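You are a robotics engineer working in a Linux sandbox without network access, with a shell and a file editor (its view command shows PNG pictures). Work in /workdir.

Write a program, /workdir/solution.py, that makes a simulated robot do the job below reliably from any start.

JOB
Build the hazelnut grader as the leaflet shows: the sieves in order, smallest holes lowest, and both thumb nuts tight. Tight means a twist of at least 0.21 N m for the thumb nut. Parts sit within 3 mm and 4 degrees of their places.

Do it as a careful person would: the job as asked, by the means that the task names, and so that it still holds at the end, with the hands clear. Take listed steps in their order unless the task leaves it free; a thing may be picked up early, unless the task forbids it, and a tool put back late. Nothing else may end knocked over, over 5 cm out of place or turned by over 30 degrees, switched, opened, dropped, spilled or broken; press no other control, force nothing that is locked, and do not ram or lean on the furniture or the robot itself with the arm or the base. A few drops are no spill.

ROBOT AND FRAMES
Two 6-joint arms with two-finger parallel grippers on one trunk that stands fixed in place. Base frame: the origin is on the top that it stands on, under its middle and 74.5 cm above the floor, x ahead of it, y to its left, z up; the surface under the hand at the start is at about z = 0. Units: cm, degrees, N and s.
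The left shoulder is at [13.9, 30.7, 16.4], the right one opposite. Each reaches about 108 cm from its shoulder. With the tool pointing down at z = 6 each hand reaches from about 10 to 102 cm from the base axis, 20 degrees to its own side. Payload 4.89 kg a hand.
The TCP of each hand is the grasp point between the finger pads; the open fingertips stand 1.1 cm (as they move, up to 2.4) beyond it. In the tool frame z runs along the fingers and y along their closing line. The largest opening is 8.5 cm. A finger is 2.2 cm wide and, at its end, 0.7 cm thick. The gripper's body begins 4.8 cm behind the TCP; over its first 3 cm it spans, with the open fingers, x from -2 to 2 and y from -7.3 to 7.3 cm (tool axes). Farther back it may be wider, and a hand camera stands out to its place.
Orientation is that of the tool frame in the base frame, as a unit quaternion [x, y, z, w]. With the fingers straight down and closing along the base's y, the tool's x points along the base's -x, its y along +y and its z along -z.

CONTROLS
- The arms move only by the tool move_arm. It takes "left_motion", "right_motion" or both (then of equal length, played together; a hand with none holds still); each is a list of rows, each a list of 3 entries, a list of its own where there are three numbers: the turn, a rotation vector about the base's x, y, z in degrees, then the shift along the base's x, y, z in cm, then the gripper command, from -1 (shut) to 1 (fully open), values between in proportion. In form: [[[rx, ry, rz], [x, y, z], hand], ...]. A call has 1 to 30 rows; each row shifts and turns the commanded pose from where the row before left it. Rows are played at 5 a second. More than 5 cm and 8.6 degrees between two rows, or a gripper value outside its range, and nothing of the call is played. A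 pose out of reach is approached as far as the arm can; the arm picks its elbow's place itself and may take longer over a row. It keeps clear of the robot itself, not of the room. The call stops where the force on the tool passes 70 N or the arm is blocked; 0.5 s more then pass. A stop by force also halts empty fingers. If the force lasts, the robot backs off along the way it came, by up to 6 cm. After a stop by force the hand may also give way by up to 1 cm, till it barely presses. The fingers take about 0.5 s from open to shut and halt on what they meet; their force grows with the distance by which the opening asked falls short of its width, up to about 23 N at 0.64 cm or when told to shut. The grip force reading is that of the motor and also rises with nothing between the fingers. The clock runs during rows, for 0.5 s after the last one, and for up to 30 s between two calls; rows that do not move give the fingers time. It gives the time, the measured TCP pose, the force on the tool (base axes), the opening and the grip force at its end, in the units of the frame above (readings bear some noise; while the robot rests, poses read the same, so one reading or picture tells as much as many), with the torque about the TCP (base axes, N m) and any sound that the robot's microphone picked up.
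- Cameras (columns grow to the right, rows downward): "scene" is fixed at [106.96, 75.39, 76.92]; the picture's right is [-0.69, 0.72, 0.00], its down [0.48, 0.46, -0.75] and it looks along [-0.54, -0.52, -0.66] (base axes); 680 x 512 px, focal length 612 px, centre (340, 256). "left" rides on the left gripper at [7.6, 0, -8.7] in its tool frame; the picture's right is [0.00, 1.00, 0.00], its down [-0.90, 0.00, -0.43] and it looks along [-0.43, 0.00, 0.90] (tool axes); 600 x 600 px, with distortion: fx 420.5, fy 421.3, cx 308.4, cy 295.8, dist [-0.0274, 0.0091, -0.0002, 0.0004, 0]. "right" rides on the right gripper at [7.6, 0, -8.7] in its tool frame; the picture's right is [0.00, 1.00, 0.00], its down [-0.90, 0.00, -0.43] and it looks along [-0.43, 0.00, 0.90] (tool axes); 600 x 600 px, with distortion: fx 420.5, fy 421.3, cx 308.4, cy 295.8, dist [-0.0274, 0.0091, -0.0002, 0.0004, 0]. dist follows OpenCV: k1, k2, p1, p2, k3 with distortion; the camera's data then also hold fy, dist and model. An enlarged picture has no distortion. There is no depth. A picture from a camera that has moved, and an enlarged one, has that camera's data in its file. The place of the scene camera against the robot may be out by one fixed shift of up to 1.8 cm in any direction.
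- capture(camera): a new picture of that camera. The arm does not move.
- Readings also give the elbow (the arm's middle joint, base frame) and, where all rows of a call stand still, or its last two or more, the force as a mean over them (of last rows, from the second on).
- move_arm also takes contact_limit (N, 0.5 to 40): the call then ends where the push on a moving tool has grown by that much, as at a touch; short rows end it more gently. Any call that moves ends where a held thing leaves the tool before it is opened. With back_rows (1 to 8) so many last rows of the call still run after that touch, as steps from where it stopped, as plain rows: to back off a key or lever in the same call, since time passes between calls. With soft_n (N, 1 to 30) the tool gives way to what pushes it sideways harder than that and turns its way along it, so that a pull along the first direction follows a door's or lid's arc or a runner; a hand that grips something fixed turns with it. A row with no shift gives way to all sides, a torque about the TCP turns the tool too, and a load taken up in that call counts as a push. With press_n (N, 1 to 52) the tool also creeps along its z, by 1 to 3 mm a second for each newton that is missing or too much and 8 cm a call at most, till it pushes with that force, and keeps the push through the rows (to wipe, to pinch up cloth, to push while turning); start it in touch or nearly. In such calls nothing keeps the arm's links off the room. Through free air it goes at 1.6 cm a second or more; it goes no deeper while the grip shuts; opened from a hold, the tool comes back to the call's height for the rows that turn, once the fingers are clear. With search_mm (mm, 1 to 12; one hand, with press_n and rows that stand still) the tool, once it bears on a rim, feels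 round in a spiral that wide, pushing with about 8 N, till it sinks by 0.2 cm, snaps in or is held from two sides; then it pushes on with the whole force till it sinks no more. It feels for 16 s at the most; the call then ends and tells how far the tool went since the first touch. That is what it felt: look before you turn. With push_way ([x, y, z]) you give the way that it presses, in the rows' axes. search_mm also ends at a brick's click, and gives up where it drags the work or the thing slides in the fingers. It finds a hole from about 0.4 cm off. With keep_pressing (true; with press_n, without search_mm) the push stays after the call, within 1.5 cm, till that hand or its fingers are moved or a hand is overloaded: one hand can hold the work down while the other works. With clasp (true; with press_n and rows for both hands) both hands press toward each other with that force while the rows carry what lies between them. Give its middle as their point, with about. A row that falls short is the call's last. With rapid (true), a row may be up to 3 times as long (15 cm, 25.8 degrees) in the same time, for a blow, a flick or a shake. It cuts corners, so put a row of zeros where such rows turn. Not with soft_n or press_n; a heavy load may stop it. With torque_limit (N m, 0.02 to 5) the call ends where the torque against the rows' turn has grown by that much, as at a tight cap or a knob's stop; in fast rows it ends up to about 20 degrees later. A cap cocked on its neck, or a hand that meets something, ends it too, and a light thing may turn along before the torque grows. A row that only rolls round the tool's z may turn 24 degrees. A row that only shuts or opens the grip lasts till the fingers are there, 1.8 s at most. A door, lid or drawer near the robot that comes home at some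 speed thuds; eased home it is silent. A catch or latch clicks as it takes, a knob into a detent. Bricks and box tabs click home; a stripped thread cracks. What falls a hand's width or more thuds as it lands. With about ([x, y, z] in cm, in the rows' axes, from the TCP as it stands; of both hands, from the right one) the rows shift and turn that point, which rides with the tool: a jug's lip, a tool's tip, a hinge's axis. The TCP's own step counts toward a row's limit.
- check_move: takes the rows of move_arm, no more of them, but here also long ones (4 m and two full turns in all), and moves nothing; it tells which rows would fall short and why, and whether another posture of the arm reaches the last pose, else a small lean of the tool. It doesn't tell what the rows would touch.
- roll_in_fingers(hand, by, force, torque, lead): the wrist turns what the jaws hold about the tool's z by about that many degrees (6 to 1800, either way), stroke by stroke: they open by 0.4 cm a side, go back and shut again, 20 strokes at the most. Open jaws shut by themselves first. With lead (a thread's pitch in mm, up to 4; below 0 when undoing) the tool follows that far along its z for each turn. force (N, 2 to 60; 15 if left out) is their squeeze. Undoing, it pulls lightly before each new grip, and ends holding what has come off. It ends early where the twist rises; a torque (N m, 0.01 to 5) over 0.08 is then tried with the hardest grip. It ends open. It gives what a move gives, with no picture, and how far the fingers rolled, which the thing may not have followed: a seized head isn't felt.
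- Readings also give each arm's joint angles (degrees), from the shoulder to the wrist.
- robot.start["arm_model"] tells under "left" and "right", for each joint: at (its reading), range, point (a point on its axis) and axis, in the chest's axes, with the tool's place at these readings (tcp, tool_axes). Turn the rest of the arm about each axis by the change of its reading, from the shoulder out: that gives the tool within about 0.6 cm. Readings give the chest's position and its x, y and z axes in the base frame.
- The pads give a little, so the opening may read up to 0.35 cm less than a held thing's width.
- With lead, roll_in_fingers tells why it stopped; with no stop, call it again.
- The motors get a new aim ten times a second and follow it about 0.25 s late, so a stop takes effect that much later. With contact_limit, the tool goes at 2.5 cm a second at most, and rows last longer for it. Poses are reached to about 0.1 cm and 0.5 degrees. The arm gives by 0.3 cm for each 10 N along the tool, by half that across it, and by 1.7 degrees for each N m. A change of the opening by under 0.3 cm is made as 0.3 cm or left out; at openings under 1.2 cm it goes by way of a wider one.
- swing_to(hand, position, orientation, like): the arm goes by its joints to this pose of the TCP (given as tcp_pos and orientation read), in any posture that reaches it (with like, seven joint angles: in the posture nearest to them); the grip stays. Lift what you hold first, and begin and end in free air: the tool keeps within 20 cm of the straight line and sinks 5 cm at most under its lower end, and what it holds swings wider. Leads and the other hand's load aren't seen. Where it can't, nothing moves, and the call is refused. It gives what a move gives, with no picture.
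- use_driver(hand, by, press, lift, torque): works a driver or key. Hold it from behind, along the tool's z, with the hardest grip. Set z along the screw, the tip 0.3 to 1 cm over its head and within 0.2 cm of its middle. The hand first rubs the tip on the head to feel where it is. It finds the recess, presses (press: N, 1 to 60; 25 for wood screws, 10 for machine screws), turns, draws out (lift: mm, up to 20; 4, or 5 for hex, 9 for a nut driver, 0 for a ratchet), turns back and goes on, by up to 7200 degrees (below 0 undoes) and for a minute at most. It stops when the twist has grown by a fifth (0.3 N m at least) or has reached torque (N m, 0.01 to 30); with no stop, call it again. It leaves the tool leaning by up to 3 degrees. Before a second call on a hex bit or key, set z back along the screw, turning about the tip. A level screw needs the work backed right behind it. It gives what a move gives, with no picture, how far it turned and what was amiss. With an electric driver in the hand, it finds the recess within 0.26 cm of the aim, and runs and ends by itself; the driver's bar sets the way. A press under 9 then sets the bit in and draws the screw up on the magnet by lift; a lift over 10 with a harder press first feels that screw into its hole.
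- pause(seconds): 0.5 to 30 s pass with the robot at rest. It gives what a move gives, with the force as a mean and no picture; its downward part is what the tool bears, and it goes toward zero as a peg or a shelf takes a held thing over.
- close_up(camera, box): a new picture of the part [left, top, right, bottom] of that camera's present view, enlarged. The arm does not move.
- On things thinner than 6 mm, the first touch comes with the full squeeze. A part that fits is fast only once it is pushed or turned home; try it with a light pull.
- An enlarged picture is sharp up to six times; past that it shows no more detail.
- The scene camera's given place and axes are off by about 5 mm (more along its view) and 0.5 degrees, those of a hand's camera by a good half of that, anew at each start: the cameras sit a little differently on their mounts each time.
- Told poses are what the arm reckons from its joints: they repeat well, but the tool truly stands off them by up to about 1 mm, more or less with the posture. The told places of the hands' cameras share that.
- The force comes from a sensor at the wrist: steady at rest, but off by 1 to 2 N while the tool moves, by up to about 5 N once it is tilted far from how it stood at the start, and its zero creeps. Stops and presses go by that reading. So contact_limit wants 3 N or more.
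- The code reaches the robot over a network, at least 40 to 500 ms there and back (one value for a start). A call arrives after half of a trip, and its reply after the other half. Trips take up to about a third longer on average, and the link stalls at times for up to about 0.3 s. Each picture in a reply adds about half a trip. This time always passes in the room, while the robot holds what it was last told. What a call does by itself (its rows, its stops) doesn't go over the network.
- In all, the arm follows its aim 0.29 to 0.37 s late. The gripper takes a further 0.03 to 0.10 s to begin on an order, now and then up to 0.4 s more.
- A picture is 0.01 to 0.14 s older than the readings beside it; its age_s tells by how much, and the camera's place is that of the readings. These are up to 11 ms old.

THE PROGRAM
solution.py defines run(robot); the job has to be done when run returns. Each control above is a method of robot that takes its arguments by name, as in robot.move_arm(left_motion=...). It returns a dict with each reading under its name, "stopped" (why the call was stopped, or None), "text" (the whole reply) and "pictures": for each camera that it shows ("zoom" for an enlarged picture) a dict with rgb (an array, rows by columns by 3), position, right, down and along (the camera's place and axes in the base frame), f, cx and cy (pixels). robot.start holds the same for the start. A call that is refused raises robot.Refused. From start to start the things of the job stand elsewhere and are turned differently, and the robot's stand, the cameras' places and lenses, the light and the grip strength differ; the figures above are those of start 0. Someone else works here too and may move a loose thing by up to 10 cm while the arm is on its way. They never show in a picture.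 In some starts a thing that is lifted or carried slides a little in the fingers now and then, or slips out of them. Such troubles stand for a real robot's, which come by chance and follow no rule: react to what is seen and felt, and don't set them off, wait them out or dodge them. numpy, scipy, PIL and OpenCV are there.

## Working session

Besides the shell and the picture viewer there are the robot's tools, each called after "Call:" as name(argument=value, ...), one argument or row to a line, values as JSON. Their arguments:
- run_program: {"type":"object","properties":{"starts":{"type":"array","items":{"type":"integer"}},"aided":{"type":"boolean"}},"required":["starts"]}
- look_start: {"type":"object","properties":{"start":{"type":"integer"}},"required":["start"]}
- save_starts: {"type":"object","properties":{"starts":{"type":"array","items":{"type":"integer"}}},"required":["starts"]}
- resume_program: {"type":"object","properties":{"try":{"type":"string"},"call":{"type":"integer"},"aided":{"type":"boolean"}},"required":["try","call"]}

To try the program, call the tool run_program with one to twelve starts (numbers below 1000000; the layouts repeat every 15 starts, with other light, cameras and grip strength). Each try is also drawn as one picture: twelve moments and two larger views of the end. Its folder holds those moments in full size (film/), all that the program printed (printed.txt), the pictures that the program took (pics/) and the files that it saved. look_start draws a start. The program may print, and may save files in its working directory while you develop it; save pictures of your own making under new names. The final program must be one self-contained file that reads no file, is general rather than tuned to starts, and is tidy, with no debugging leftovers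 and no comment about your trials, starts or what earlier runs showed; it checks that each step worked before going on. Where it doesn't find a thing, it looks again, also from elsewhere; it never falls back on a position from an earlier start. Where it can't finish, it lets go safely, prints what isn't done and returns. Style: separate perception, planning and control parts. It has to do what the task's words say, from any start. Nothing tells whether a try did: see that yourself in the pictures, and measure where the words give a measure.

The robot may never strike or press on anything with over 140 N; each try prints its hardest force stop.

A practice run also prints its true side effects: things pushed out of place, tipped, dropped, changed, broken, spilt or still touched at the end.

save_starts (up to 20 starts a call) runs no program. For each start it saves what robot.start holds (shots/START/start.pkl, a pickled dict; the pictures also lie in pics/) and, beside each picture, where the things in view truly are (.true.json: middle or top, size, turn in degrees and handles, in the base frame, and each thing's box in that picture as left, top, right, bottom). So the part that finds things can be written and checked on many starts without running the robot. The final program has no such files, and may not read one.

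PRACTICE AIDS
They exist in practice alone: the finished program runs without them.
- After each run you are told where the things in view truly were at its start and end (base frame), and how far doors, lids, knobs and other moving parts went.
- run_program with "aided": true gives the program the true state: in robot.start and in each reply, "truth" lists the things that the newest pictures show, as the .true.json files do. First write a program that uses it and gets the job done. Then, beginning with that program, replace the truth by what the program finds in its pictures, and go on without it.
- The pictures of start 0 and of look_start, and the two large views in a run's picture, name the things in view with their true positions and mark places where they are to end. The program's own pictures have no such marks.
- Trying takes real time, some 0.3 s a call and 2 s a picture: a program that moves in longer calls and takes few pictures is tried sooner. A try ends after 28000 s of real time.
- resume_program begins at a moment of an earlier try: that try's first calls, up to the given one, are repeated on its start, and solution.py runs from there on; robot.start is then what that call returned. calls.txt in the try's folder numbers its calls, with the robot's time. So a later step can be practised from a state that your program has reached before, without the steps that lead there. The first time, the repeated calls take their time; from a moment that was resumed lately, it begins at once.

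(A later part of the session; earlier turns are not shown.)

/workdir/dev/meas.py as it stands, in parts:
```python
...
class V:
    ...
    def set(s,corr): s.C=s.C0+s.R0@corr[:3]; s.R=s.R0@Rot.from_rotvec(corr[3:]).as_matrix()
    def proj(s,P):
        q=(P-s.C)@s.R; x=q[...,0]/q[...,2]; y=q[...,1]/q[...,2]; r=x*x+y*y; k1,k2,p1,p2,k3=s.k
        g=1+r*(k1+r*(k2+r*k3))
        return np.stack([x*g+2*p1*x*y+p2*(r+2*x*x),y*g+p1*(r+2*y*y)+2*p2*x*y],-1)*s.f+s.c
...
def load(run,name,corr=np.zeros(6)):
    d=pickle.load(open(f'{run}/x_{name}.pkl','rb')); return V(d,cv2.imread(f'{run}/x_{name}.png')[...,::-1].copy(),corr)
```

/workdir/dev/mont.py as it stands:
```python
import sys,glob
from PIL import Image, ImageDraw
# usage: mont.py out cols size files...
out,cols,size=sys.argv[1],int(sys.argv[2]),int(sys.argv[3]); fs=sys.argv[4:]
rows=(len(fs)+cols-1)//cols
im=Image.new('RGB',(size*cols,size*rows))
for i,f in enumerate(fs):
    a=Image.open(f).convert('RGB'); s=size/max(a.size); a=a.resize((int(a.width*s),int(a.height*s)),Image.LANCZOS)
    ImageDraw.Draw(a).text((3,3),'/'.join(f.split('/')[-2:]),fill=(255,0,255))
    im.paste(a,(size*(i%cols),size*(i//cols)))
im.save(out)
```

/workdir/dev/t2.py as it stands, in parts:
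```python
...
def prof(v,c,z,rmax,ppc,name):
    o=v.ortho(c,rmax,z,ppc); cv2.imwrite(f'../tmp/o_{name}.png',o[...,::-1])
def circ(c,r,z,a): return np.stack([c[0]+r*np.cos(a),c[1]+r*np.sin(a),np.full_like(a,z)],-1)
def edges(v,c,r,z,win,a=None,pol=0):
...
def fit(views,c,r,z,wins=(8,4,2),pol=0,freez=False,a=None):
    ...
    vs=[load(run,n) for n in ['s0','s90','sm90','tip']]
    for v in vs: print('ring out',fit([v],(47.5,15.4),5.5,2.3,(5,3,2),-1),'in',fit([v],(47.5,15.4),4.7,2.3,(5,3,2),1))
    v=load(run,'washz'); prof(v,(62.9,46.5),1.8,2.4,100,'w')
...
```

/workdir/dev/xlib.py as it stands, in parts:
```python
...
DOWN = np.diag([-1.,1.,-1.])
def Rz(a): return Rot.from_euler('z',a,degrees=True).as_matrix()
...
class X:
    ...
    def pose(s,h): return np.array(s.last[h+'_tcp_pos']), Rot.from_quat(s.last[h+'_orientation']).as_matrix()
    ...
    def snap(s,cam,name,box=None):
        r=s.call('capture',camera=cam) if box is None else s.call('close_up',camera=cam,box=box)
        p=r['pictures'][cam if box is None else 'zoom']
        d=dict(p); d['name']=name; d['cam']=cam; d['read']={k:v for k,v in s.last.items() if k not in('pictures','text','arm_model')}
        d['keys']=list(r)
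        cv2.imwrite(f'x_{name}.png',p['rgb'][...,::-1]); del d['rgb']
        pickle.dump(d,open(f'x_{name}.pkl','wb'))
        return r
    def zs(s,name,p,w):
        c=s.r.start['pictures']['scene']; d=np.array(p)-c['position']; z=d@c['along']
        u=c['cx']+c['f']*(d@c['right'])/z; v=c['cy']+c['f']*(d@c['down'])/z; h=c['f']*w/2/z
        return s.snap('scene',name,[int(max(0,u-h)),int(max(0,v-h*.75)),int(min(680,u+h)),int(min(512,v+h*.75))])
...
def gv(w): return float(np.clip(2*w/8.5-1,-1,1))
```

View /workdir/tmp/m.png

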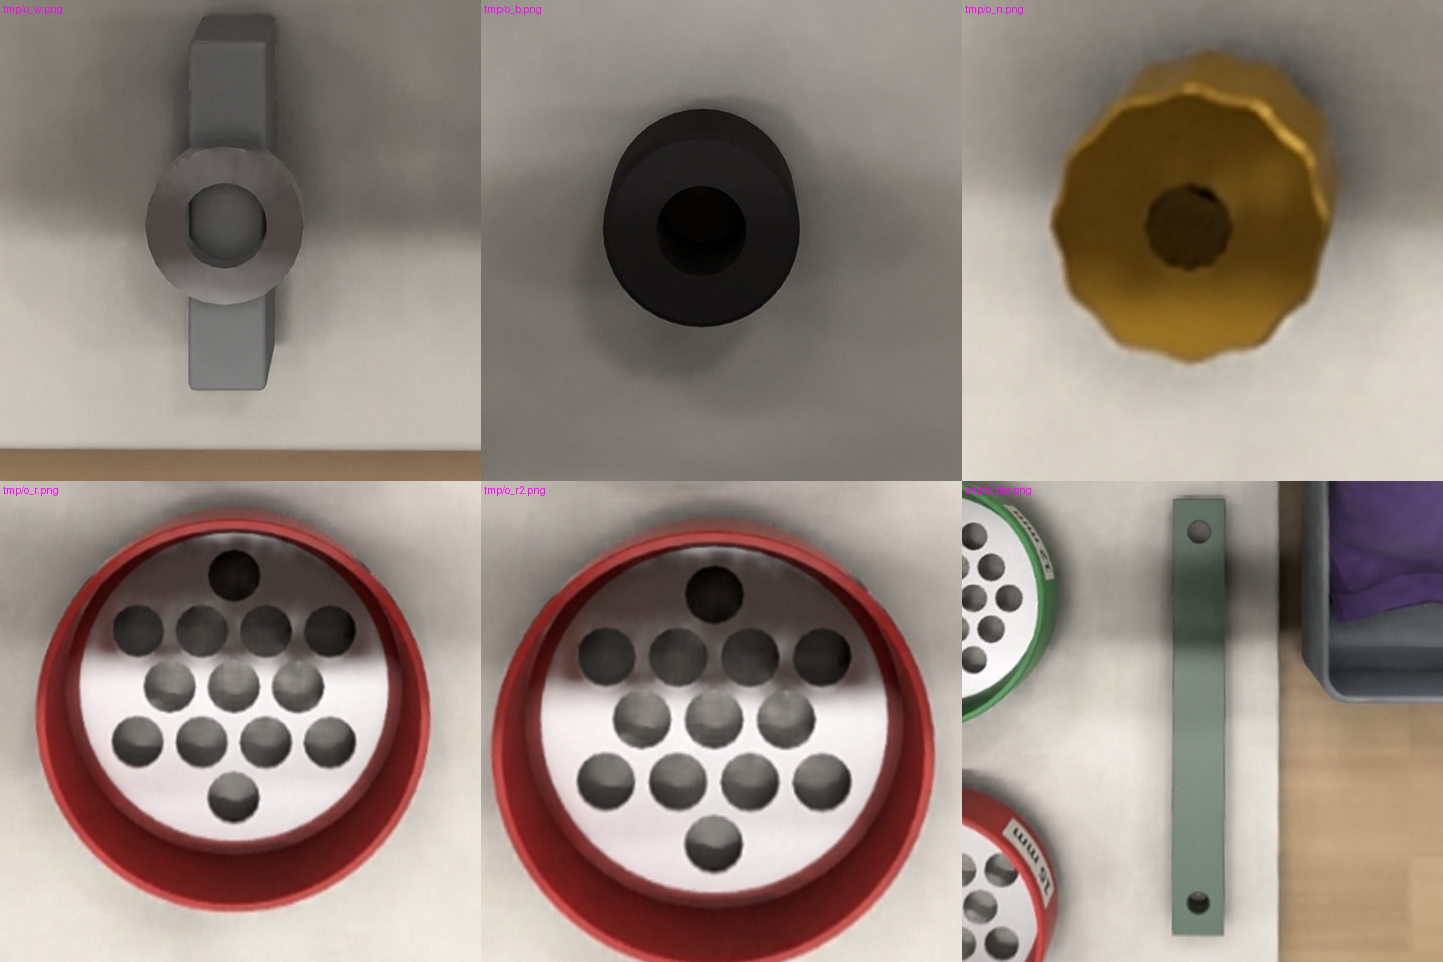

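```bash
cd /workdir; cat > dev/e4.py <<'EOF'
def run(robot):
    x=X(robot); h='left'; Z=lambda z: np.array([0,0,z])
    def go(p,yaw,**k): x.go(h,p,Rz(yaw)@DOWN,hold=4,show=False,**k)
    def zoom(name,P,half):
        p,R=x.pose(h); c=p+R@[7.6,0,-8.7]; q=np.array([[0,1,0],[-.903,0,-.43],[-.43,0,.903]])@R.T@(np.array(P)-c)
        u,v=308+420*q[0]/q[2],296+420*q[1]/q[2]; r=max(50,420*half/q[2]); r=min(r,300)
        u=np.clip(u,r,600-r); v=np.clip(v,r,600-r)
        x.snap(h,name,[int(u-r),int(v-r),int(u+r),int(v+r)])
    for k in ('left','right'):
        p,R=x.pose(k); x.go(k,[p[0],p[1],38],DOWN,show=False)
    x.go('right',[48,-22,38],DOWN,show=False)
    st=np.array(robot.start['truth'][0]['centre']); st[2]=0; ya=robot.start['truth'][0]['yaw']
    red=np.array([50.9,47,0])
    for z in (32,12):
        for yaw in (0,-90,90):
            go(red+Z(z),yaw); zoom(f'red_{z}_{yaw}',red+Z(3),6.5)
    go([50,52,14],0); zoom('bar1',[42.9,58,1.8],11)
    go([42.9,64,20],90); zoom('bar2',[42.9,58,1.8],11)
    go([43,58,14],90); zoom('bar3',[42.9,58,1.8],11); zoom('barh',[50.7,58,1.8],1.5)
    for n,P in [('buf',[56.4,58,1.9]),('wash',[62.9,51,1.8]),('nut',[61.9,37.5,2.2])]:
        for yaw in (90,0):
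            go([P[0],P[1],7],yaw); zoom(f'{n}_{yaw}',P,2.4)
    go([42,40,14],0); zoom('lid0',[37.9,33.5,2],6.5)
    go([37.9,40,14],-60); zoom('lid1',[37.9,33.5,2],6.5)
    go([42,40,33],0)
    post=st+7.8*u(ya)
    for i,(d,yaw) in enumerate([((0,0),0),((0,5),0),((0,-5),0),((0,0),60),((0,0),-60)]):
        go(post+[d[0],d[1],31],yaw); zoom(f'post{i}',post+Z(23.5),2.5)
    for i,(d,yaw) in enumerate([((0,0),0),((-6,0),0),((0,0),90)]):
        go(st+[d[0],d[1],33],yaw); x.snap(h,f'stand{i}',[0,0,600,600]); zoom(f'ring{i}',st+Z(2),7)
    go([45,45,36],0)
    for w in (8.5,4,2.8,1.6,0):
        go([50,47,36],0,g=gv(w)); x.snap(h,f'fing{w}',[0,0,600,600])
    c=robot.start['pictures']['scene']
    go([66,52,26],-50); x.zs('hand1',[66,52,38],40)
    go([66,52,26],40); x.zs('hand2',[66,52,38],40)
    go([50,47,36],0)
    x.go('right',[30,-15,45],Rz(180-20)@DOWN,show=False,hold=3); x.snap('right','leaf1')
    x.go('right',[45,-15,45],Rz(90)@DOWN,show=False,hold=3)
    x.go('right',[24,-15,45],Rz(0)@DOWN,show=False,hold=3); x.snap('right','leaf2')
EOF
cat dev/xlib.py dev/e4.py > solution.py
```

```text
(no output)
```

Call:
run_program(
  starts=[5],
  aided=true,
)

```text
start 5: the program ran to its end; ended at 135 s after 79 calls; force stops 0; side effects: none; picture: runs/006_start5/film.png
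truly, at the start (base frame, cm): sieve stand middle [45.9, 15.5, 13.0], turned 90.0 degrees; catch pan middle [60.8, -3.5, 2.3], turned 91.0 degrees; sieve middle [38.8, -3.8, 2.3], turned 91.0 degrees; sieve middle [50.9, 33.5, 2.3], turned 90.0 degrees; sieve middle [61.0, -25.5, 2.3], turned 91.0 degrees; sieve middle [37.9, 47.0, 2.3], turned 90.0 degrees; sieve middle [39.1, -25.8, 2.3], turned 91.0 degrees; sieve middle [49.9, -14.7, 2.3], turned 91.0 degrees; sieve middle [50.9, 47.0, 2.3], turned 90.0 degrees; sieve lid middle [37.9, 33.5, 2.2], turned 90.0 degrees; clamp bar middle [42.9, 58.0, 1.3], turned -180.0 degrees; rubber buffer middle [56.4, 58.0, 1.4], turned 90.0 degrees; washer middle [62.9, 46.5, 1.7], turned 90.0 degrees; rubber buffer middle [62.4, 58.0, 1.4], turned 90.0 degrees; washer middle [62.9, 51.0, 1.7], turned 90.0 degrees; thumb nut middle [61.9, 31.5, 1.5], turned 90.0 degrees
truly, at the end (base frame, cm): sieve stand middle [45.9, 15.5, 13.0], turned 90.0 degrees; catch pan middle [60.8, -3.5, 2.3], turned 91.0 degrees; sieve middle [38.8, -3.8, 2.3], turned 91.0 degrees; sieve middle [50.9, 33.5, 2.3], turned 90.0 degrees; sieve middle [61.0, -25.5, 2.3], turned 91.0 degrees; sieve middle [37.9, 47.0, 2.3], turned 90.0 degrees; sieve middle [39.1, -25.8, 2.3], turned 91.0 degrees; sieve middle [49.9, -14.7, 2.3], turned 91.0 degrees; sieve middle [50.9, 47.0, 2.3], turned 90.0 degrees; sieve lid middle [37.9, 33.5, 2.2], turned 90.0 degrees; clamp bar middle [42.9, 58.0, 1.3], turned -180.0 degrees; rubber buffer middle [56.4, 58.0, 1.4], turned 90.0 degrees; washer middle [62.9, 46.5, 1.7], turned 90.0 degrees; rubber buffer middle [62.4, 58.0, 1.4], turned 90.0 degrees; washer middle [62.9, 51.0, 1.7], turned 90.0 degrees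; thumb nut middle [61.9, 31.5, 1.5], turned 90.0 degrees
```

```bash
cd /workdir; d=$(ls -d runs/* | tail -1); cat $d/printed.txt | cut -c1-150; python3 dev/mont.py tmp/m.png 4 450 $d/x_{red_12_0,bar3,wash_0,nut_0,lid0,post0,post1,stand0,hand1,hand2,leaf1,leaf2}.png
```

```text
(no output)
```

View /workdir/tmp/m.png

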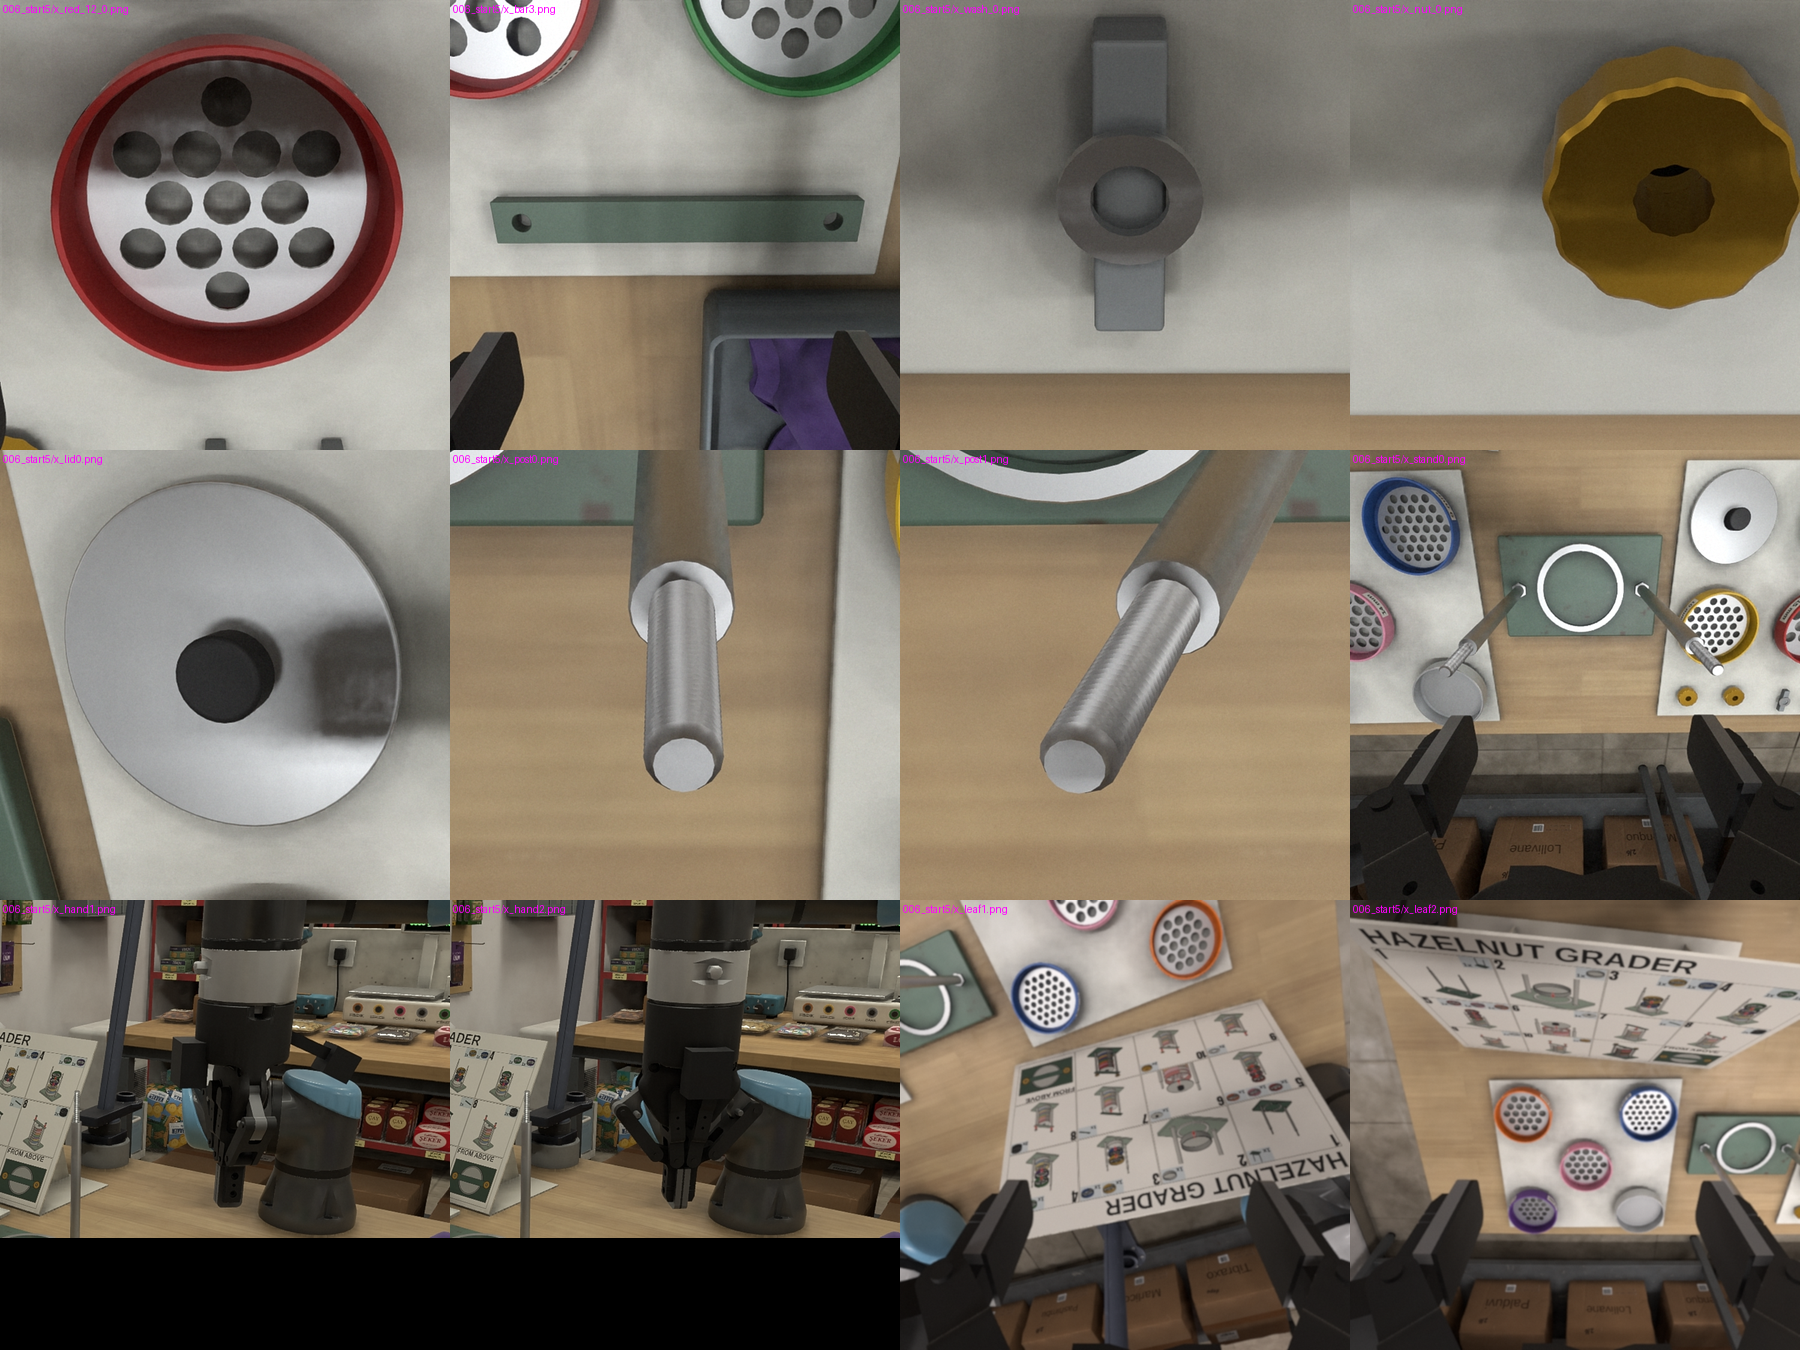

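```bash
cd /workdir/dev; cat > t3.py <<'EOF'
from t2 import *
run='../runs/006_start5'
names=[f'red_{z}_{y}' for z in (32,12) for y in (0,-90,90)]
vs=[load(run,n) for n in names]
A=np.linspace(0,2*np.pi,180,endpoint=False)
def far(v,c,th=0.15,near=False):
    d=np.array(c[:2])-v.C[:2]; D=np.linalg.norm(d); cosv=(np.cos(A)*d[0]+np.sin(A)*d[1])
    facing=-cosv-5   # (P-c).(C-P)/r
    return A[facing>0.8] if near else A[facing<0]
# x: corr(6), c(2), rout(fixed 5), plate r, plate z
x=np.r_[np.zeros(6),50.9,47,4.4,1.2]
for w in (20,10,5,3):
    E=[]
    for v in vs:
        v.set(x[:6]); E.append((v,0,*edges(v,x[6:8],5.0,3.7,w,far(v,x[6:8]),1))); E.append((v,1,*edges(v,x[6:8],x[8],x[9],w,A,-1)))
    def f(y):
        out=[]
        for v,k,a,q,n in E:
            v.set(y[:6]); out.append(((v.proj(circ(y[6:8],*((5,3.7) if k==0 else y[8:10]),a))-q)*n).sum(1))
        return np.r_[np.concatenate(out),y[:3]/.3*.5,y[3:6]/.005*.5]
    o=least_squares(f,x,loss='cauchy',f_scale=.7,x_scale=np.r_[[1]*3,[.03]*3,[1]*4]); x=o.x
    print(x.round(4),np.median(abs(o.fun)),len(o.fun))
np.save('../tmp/corr5.npy',x[:6]); corr=x[:6]
for v in vs:
    v.set(corr); print(fit([v],x[6:8],5,3.7,(4,2),1,a=far(v,x[6:8])),fit([v],x[6:8],x[8],x[9],(4,2),-1),fit([v],x[6:8],4.7,3.7,(4,2),0,a=far(v,x[6:8])))
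L=lambda *n:[load(run,k,corr) for k in n]
print('ring out',fit(L('ring0','ring1','ring2'),(45.9,15.5),5.48,2.3,(6,3,2),-1,True),'in',fit(L('ring0','ring1','ring2'),(45.9,15.5),4.7,2.3,(6,3,2),1,True))
print('lid',fit(L('lid0','lid1'),(37.9,33.5),5,1.7,(10,5,2),0,True))
for v in L('lid0','lid1'): prof(v,(37.9,33.5),3.5,2.4,100,v.d['name'])
print('wash',fit(L('wash_0','wash_90'),(62.9,51),.8,1.8,(10,5,2),0,True),fit(L('wash_0','wash_90'),(62.9,51),.42,1.8,(10,5,2),0,True))
print('buf',fit(L('buf_0','buf_90'),(56.4,58),1,1.9,(10,5,2),0,True),fit(L('buf_0','buf_90'),(56.4,58),.45,1.9,(10,5,2),0,True))
print('nut',fit(L('nut_0','nut_90'),(61.9,38.5),.4,2.2,(20,10,5,2),0,True))
print('barhole',fit(L('bar1','bar2','bar3'),(50.7,58),.48,1.8,(5,3,2),1,True),fit(L('bar1','bar2','bar3'),(35.1,58),.48,1.8,(5,3,2),1,True),fit(L('barh'),(50.7,58),.48,1.8,(10,5,3,2),1))
P=L(*[f'post{i}' for i in range(5)])
print('tip',fit(P,(45.9,23.3),.3,26.1,(16,8,4,2),-1,True),'shoulder',fit(P,(45.9,23.3),.65,21.7,(16,8,4,2),-1,True))
prof(L('nut_0')[0],(61.9,38.5),2.2,1.6,150,'n'); prof(P[0],(45.9,23.3),26.1,1.2,200,'p'); prof(L('stand0')[0],(45.9,15.5),1.7,12,20,'s'); prof(L('wash_0')[0],(62.9,51),1.6,2.4,100,'w')
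EOF
python3 t3.py; cd ..; python3 dev/mont.py tmp/m.png 3 481 tmp/o_{lid0,lid1,n,p,s,w}.png
```

```text
[-1.38000e-02  2.85000e-01 -4.00700e-01  1.00000e-03 -7.00000e-04
  1.90000e-03  5.08050e+01  4.70335e+01  4.32680e+00  1.86040e+00] 0.3047840653486986 1868
[-5.30000e-03  2.92100e-01 -3.79200e-01  1.30000e-03 -1.10000e-03
  2.70000e-03  5.08046e+01  4.70341e+01  4.32360e+00  1.86650e+00] 0.30220180625152443 1876
[-1.60000e-03  2.92100e-01 -3.78700e-01  1.30000e-03 -1.40000e-03
  3.20000e-03  5.08046e+01  4.70339e+01  4.32340e+00  1.86760e+00] 0.25832899151451394 1877
[-6.00000e-04  2.92900e-01 -3.78500e-01  1.30000e-03 -1.40000e-03
  3.20000e-03  5.08046e+01  4.70341e+01  4.32350e+00  1.86790e+00] 0.25657964234744135 1877
(array([50.807, 47.037,  5.006,  3.7  ]), np.float64(0.24), 130) (array([50.811, 47.035,  4.324,  1.868]), np.float64(0.23), 120) (array([50.827, 47.038,  4.763,  3.7  ]), np.float64(0.18), 132)
(array([50.803, 47.03 ,  5.   ,  3.7  ]), np.float64(0.24), 131) (array([50.798, 47.03 ,  4.325,  1.868]), np.float64(0.23), 120) (array([50.802, 47.017,  4.764,  3.7  ]), np.float64(0.17), 131)
(array([50.804, 47.025,  4.996,  3.7  ]), np.float64(0.22), 132) (array([50.8  , 47.023,  4.321,  1.868]), np.float64(0.03), 120) (array([50.803, 47.037,  4.761,  3.7  ]), np.float64(0.24), 132)
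(array([50.804, 47.027,  5.003,  3.7  ]), np.float64(0.22), 131) (array([50.805, 47.026,  4.325,  1.868]), np.float64(0.17), 120) (array([50.833, 47.028,  4.773,  3.7  ]), np.float64(0.15), 133)
(array([50.812, 47.052,  5.002,  3.7  ]), np.float64(0.21), 131) (array([50.809, 47.051,  4.326,  1.868]), np.float64(0.19), 120) (array([50.813, 47.025,  4.777,  3.7  ]), np.float64(0.15), 131)
(array([50.803, 47.048,  4.995,  3.7  ]), np.float64(0.2), 132) (array([50.799, 47.047,  4.321,  1.868]), np.float64(0.22), 120) (array([50.803, 47.075,  4.77 ,  3.7  ]), np.float64(0.16), 132)
ring out (array([45.81 , 15.559,  5.42 ,  2.45 ]), np.float64(0.27), 360) in (array([45.807, 15.558,  4.698,  2.448]), np.float64(0.26), 360)
lid (array([37.795, 33.445,  4.994,  1.713]), np.float64(0.32), 213)
wash (array([62.835, 51.04 ,  0.829,  1.723]), np.float64(0.46), 92) (array([62.825, 51.055,  0.434,  1.797]), np.float64(0.19), 225)
buf (array([56.343, 58.054,  1.002,  1.907]), np.float64(0.42), 151) (array([56.344, 58.054,  0.454,  1.987]), np.float64(0.28), 192)
nut (array([61.847, 38.563,  0.437,  2.218]), np.float64(0.65), 140)
barhole (array([50.577, 57.967,  0.493,  1.943]), np.float64(0.25), 360) (array([35.039, 57.99 ,  0.489,  1.9  ]), np.float64(0.26), 231) (array([50.638, 58.021,  0.496,  1.8  ]), np.float64(0.53), 95)
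tip (array([45.832, 23.367,  0.3  , 26.142]), np.float64(0.43), 447) shoulder (array([45.844, 23.37 ,  0.618, 22.116]), np.float64(0.39), 369)
```

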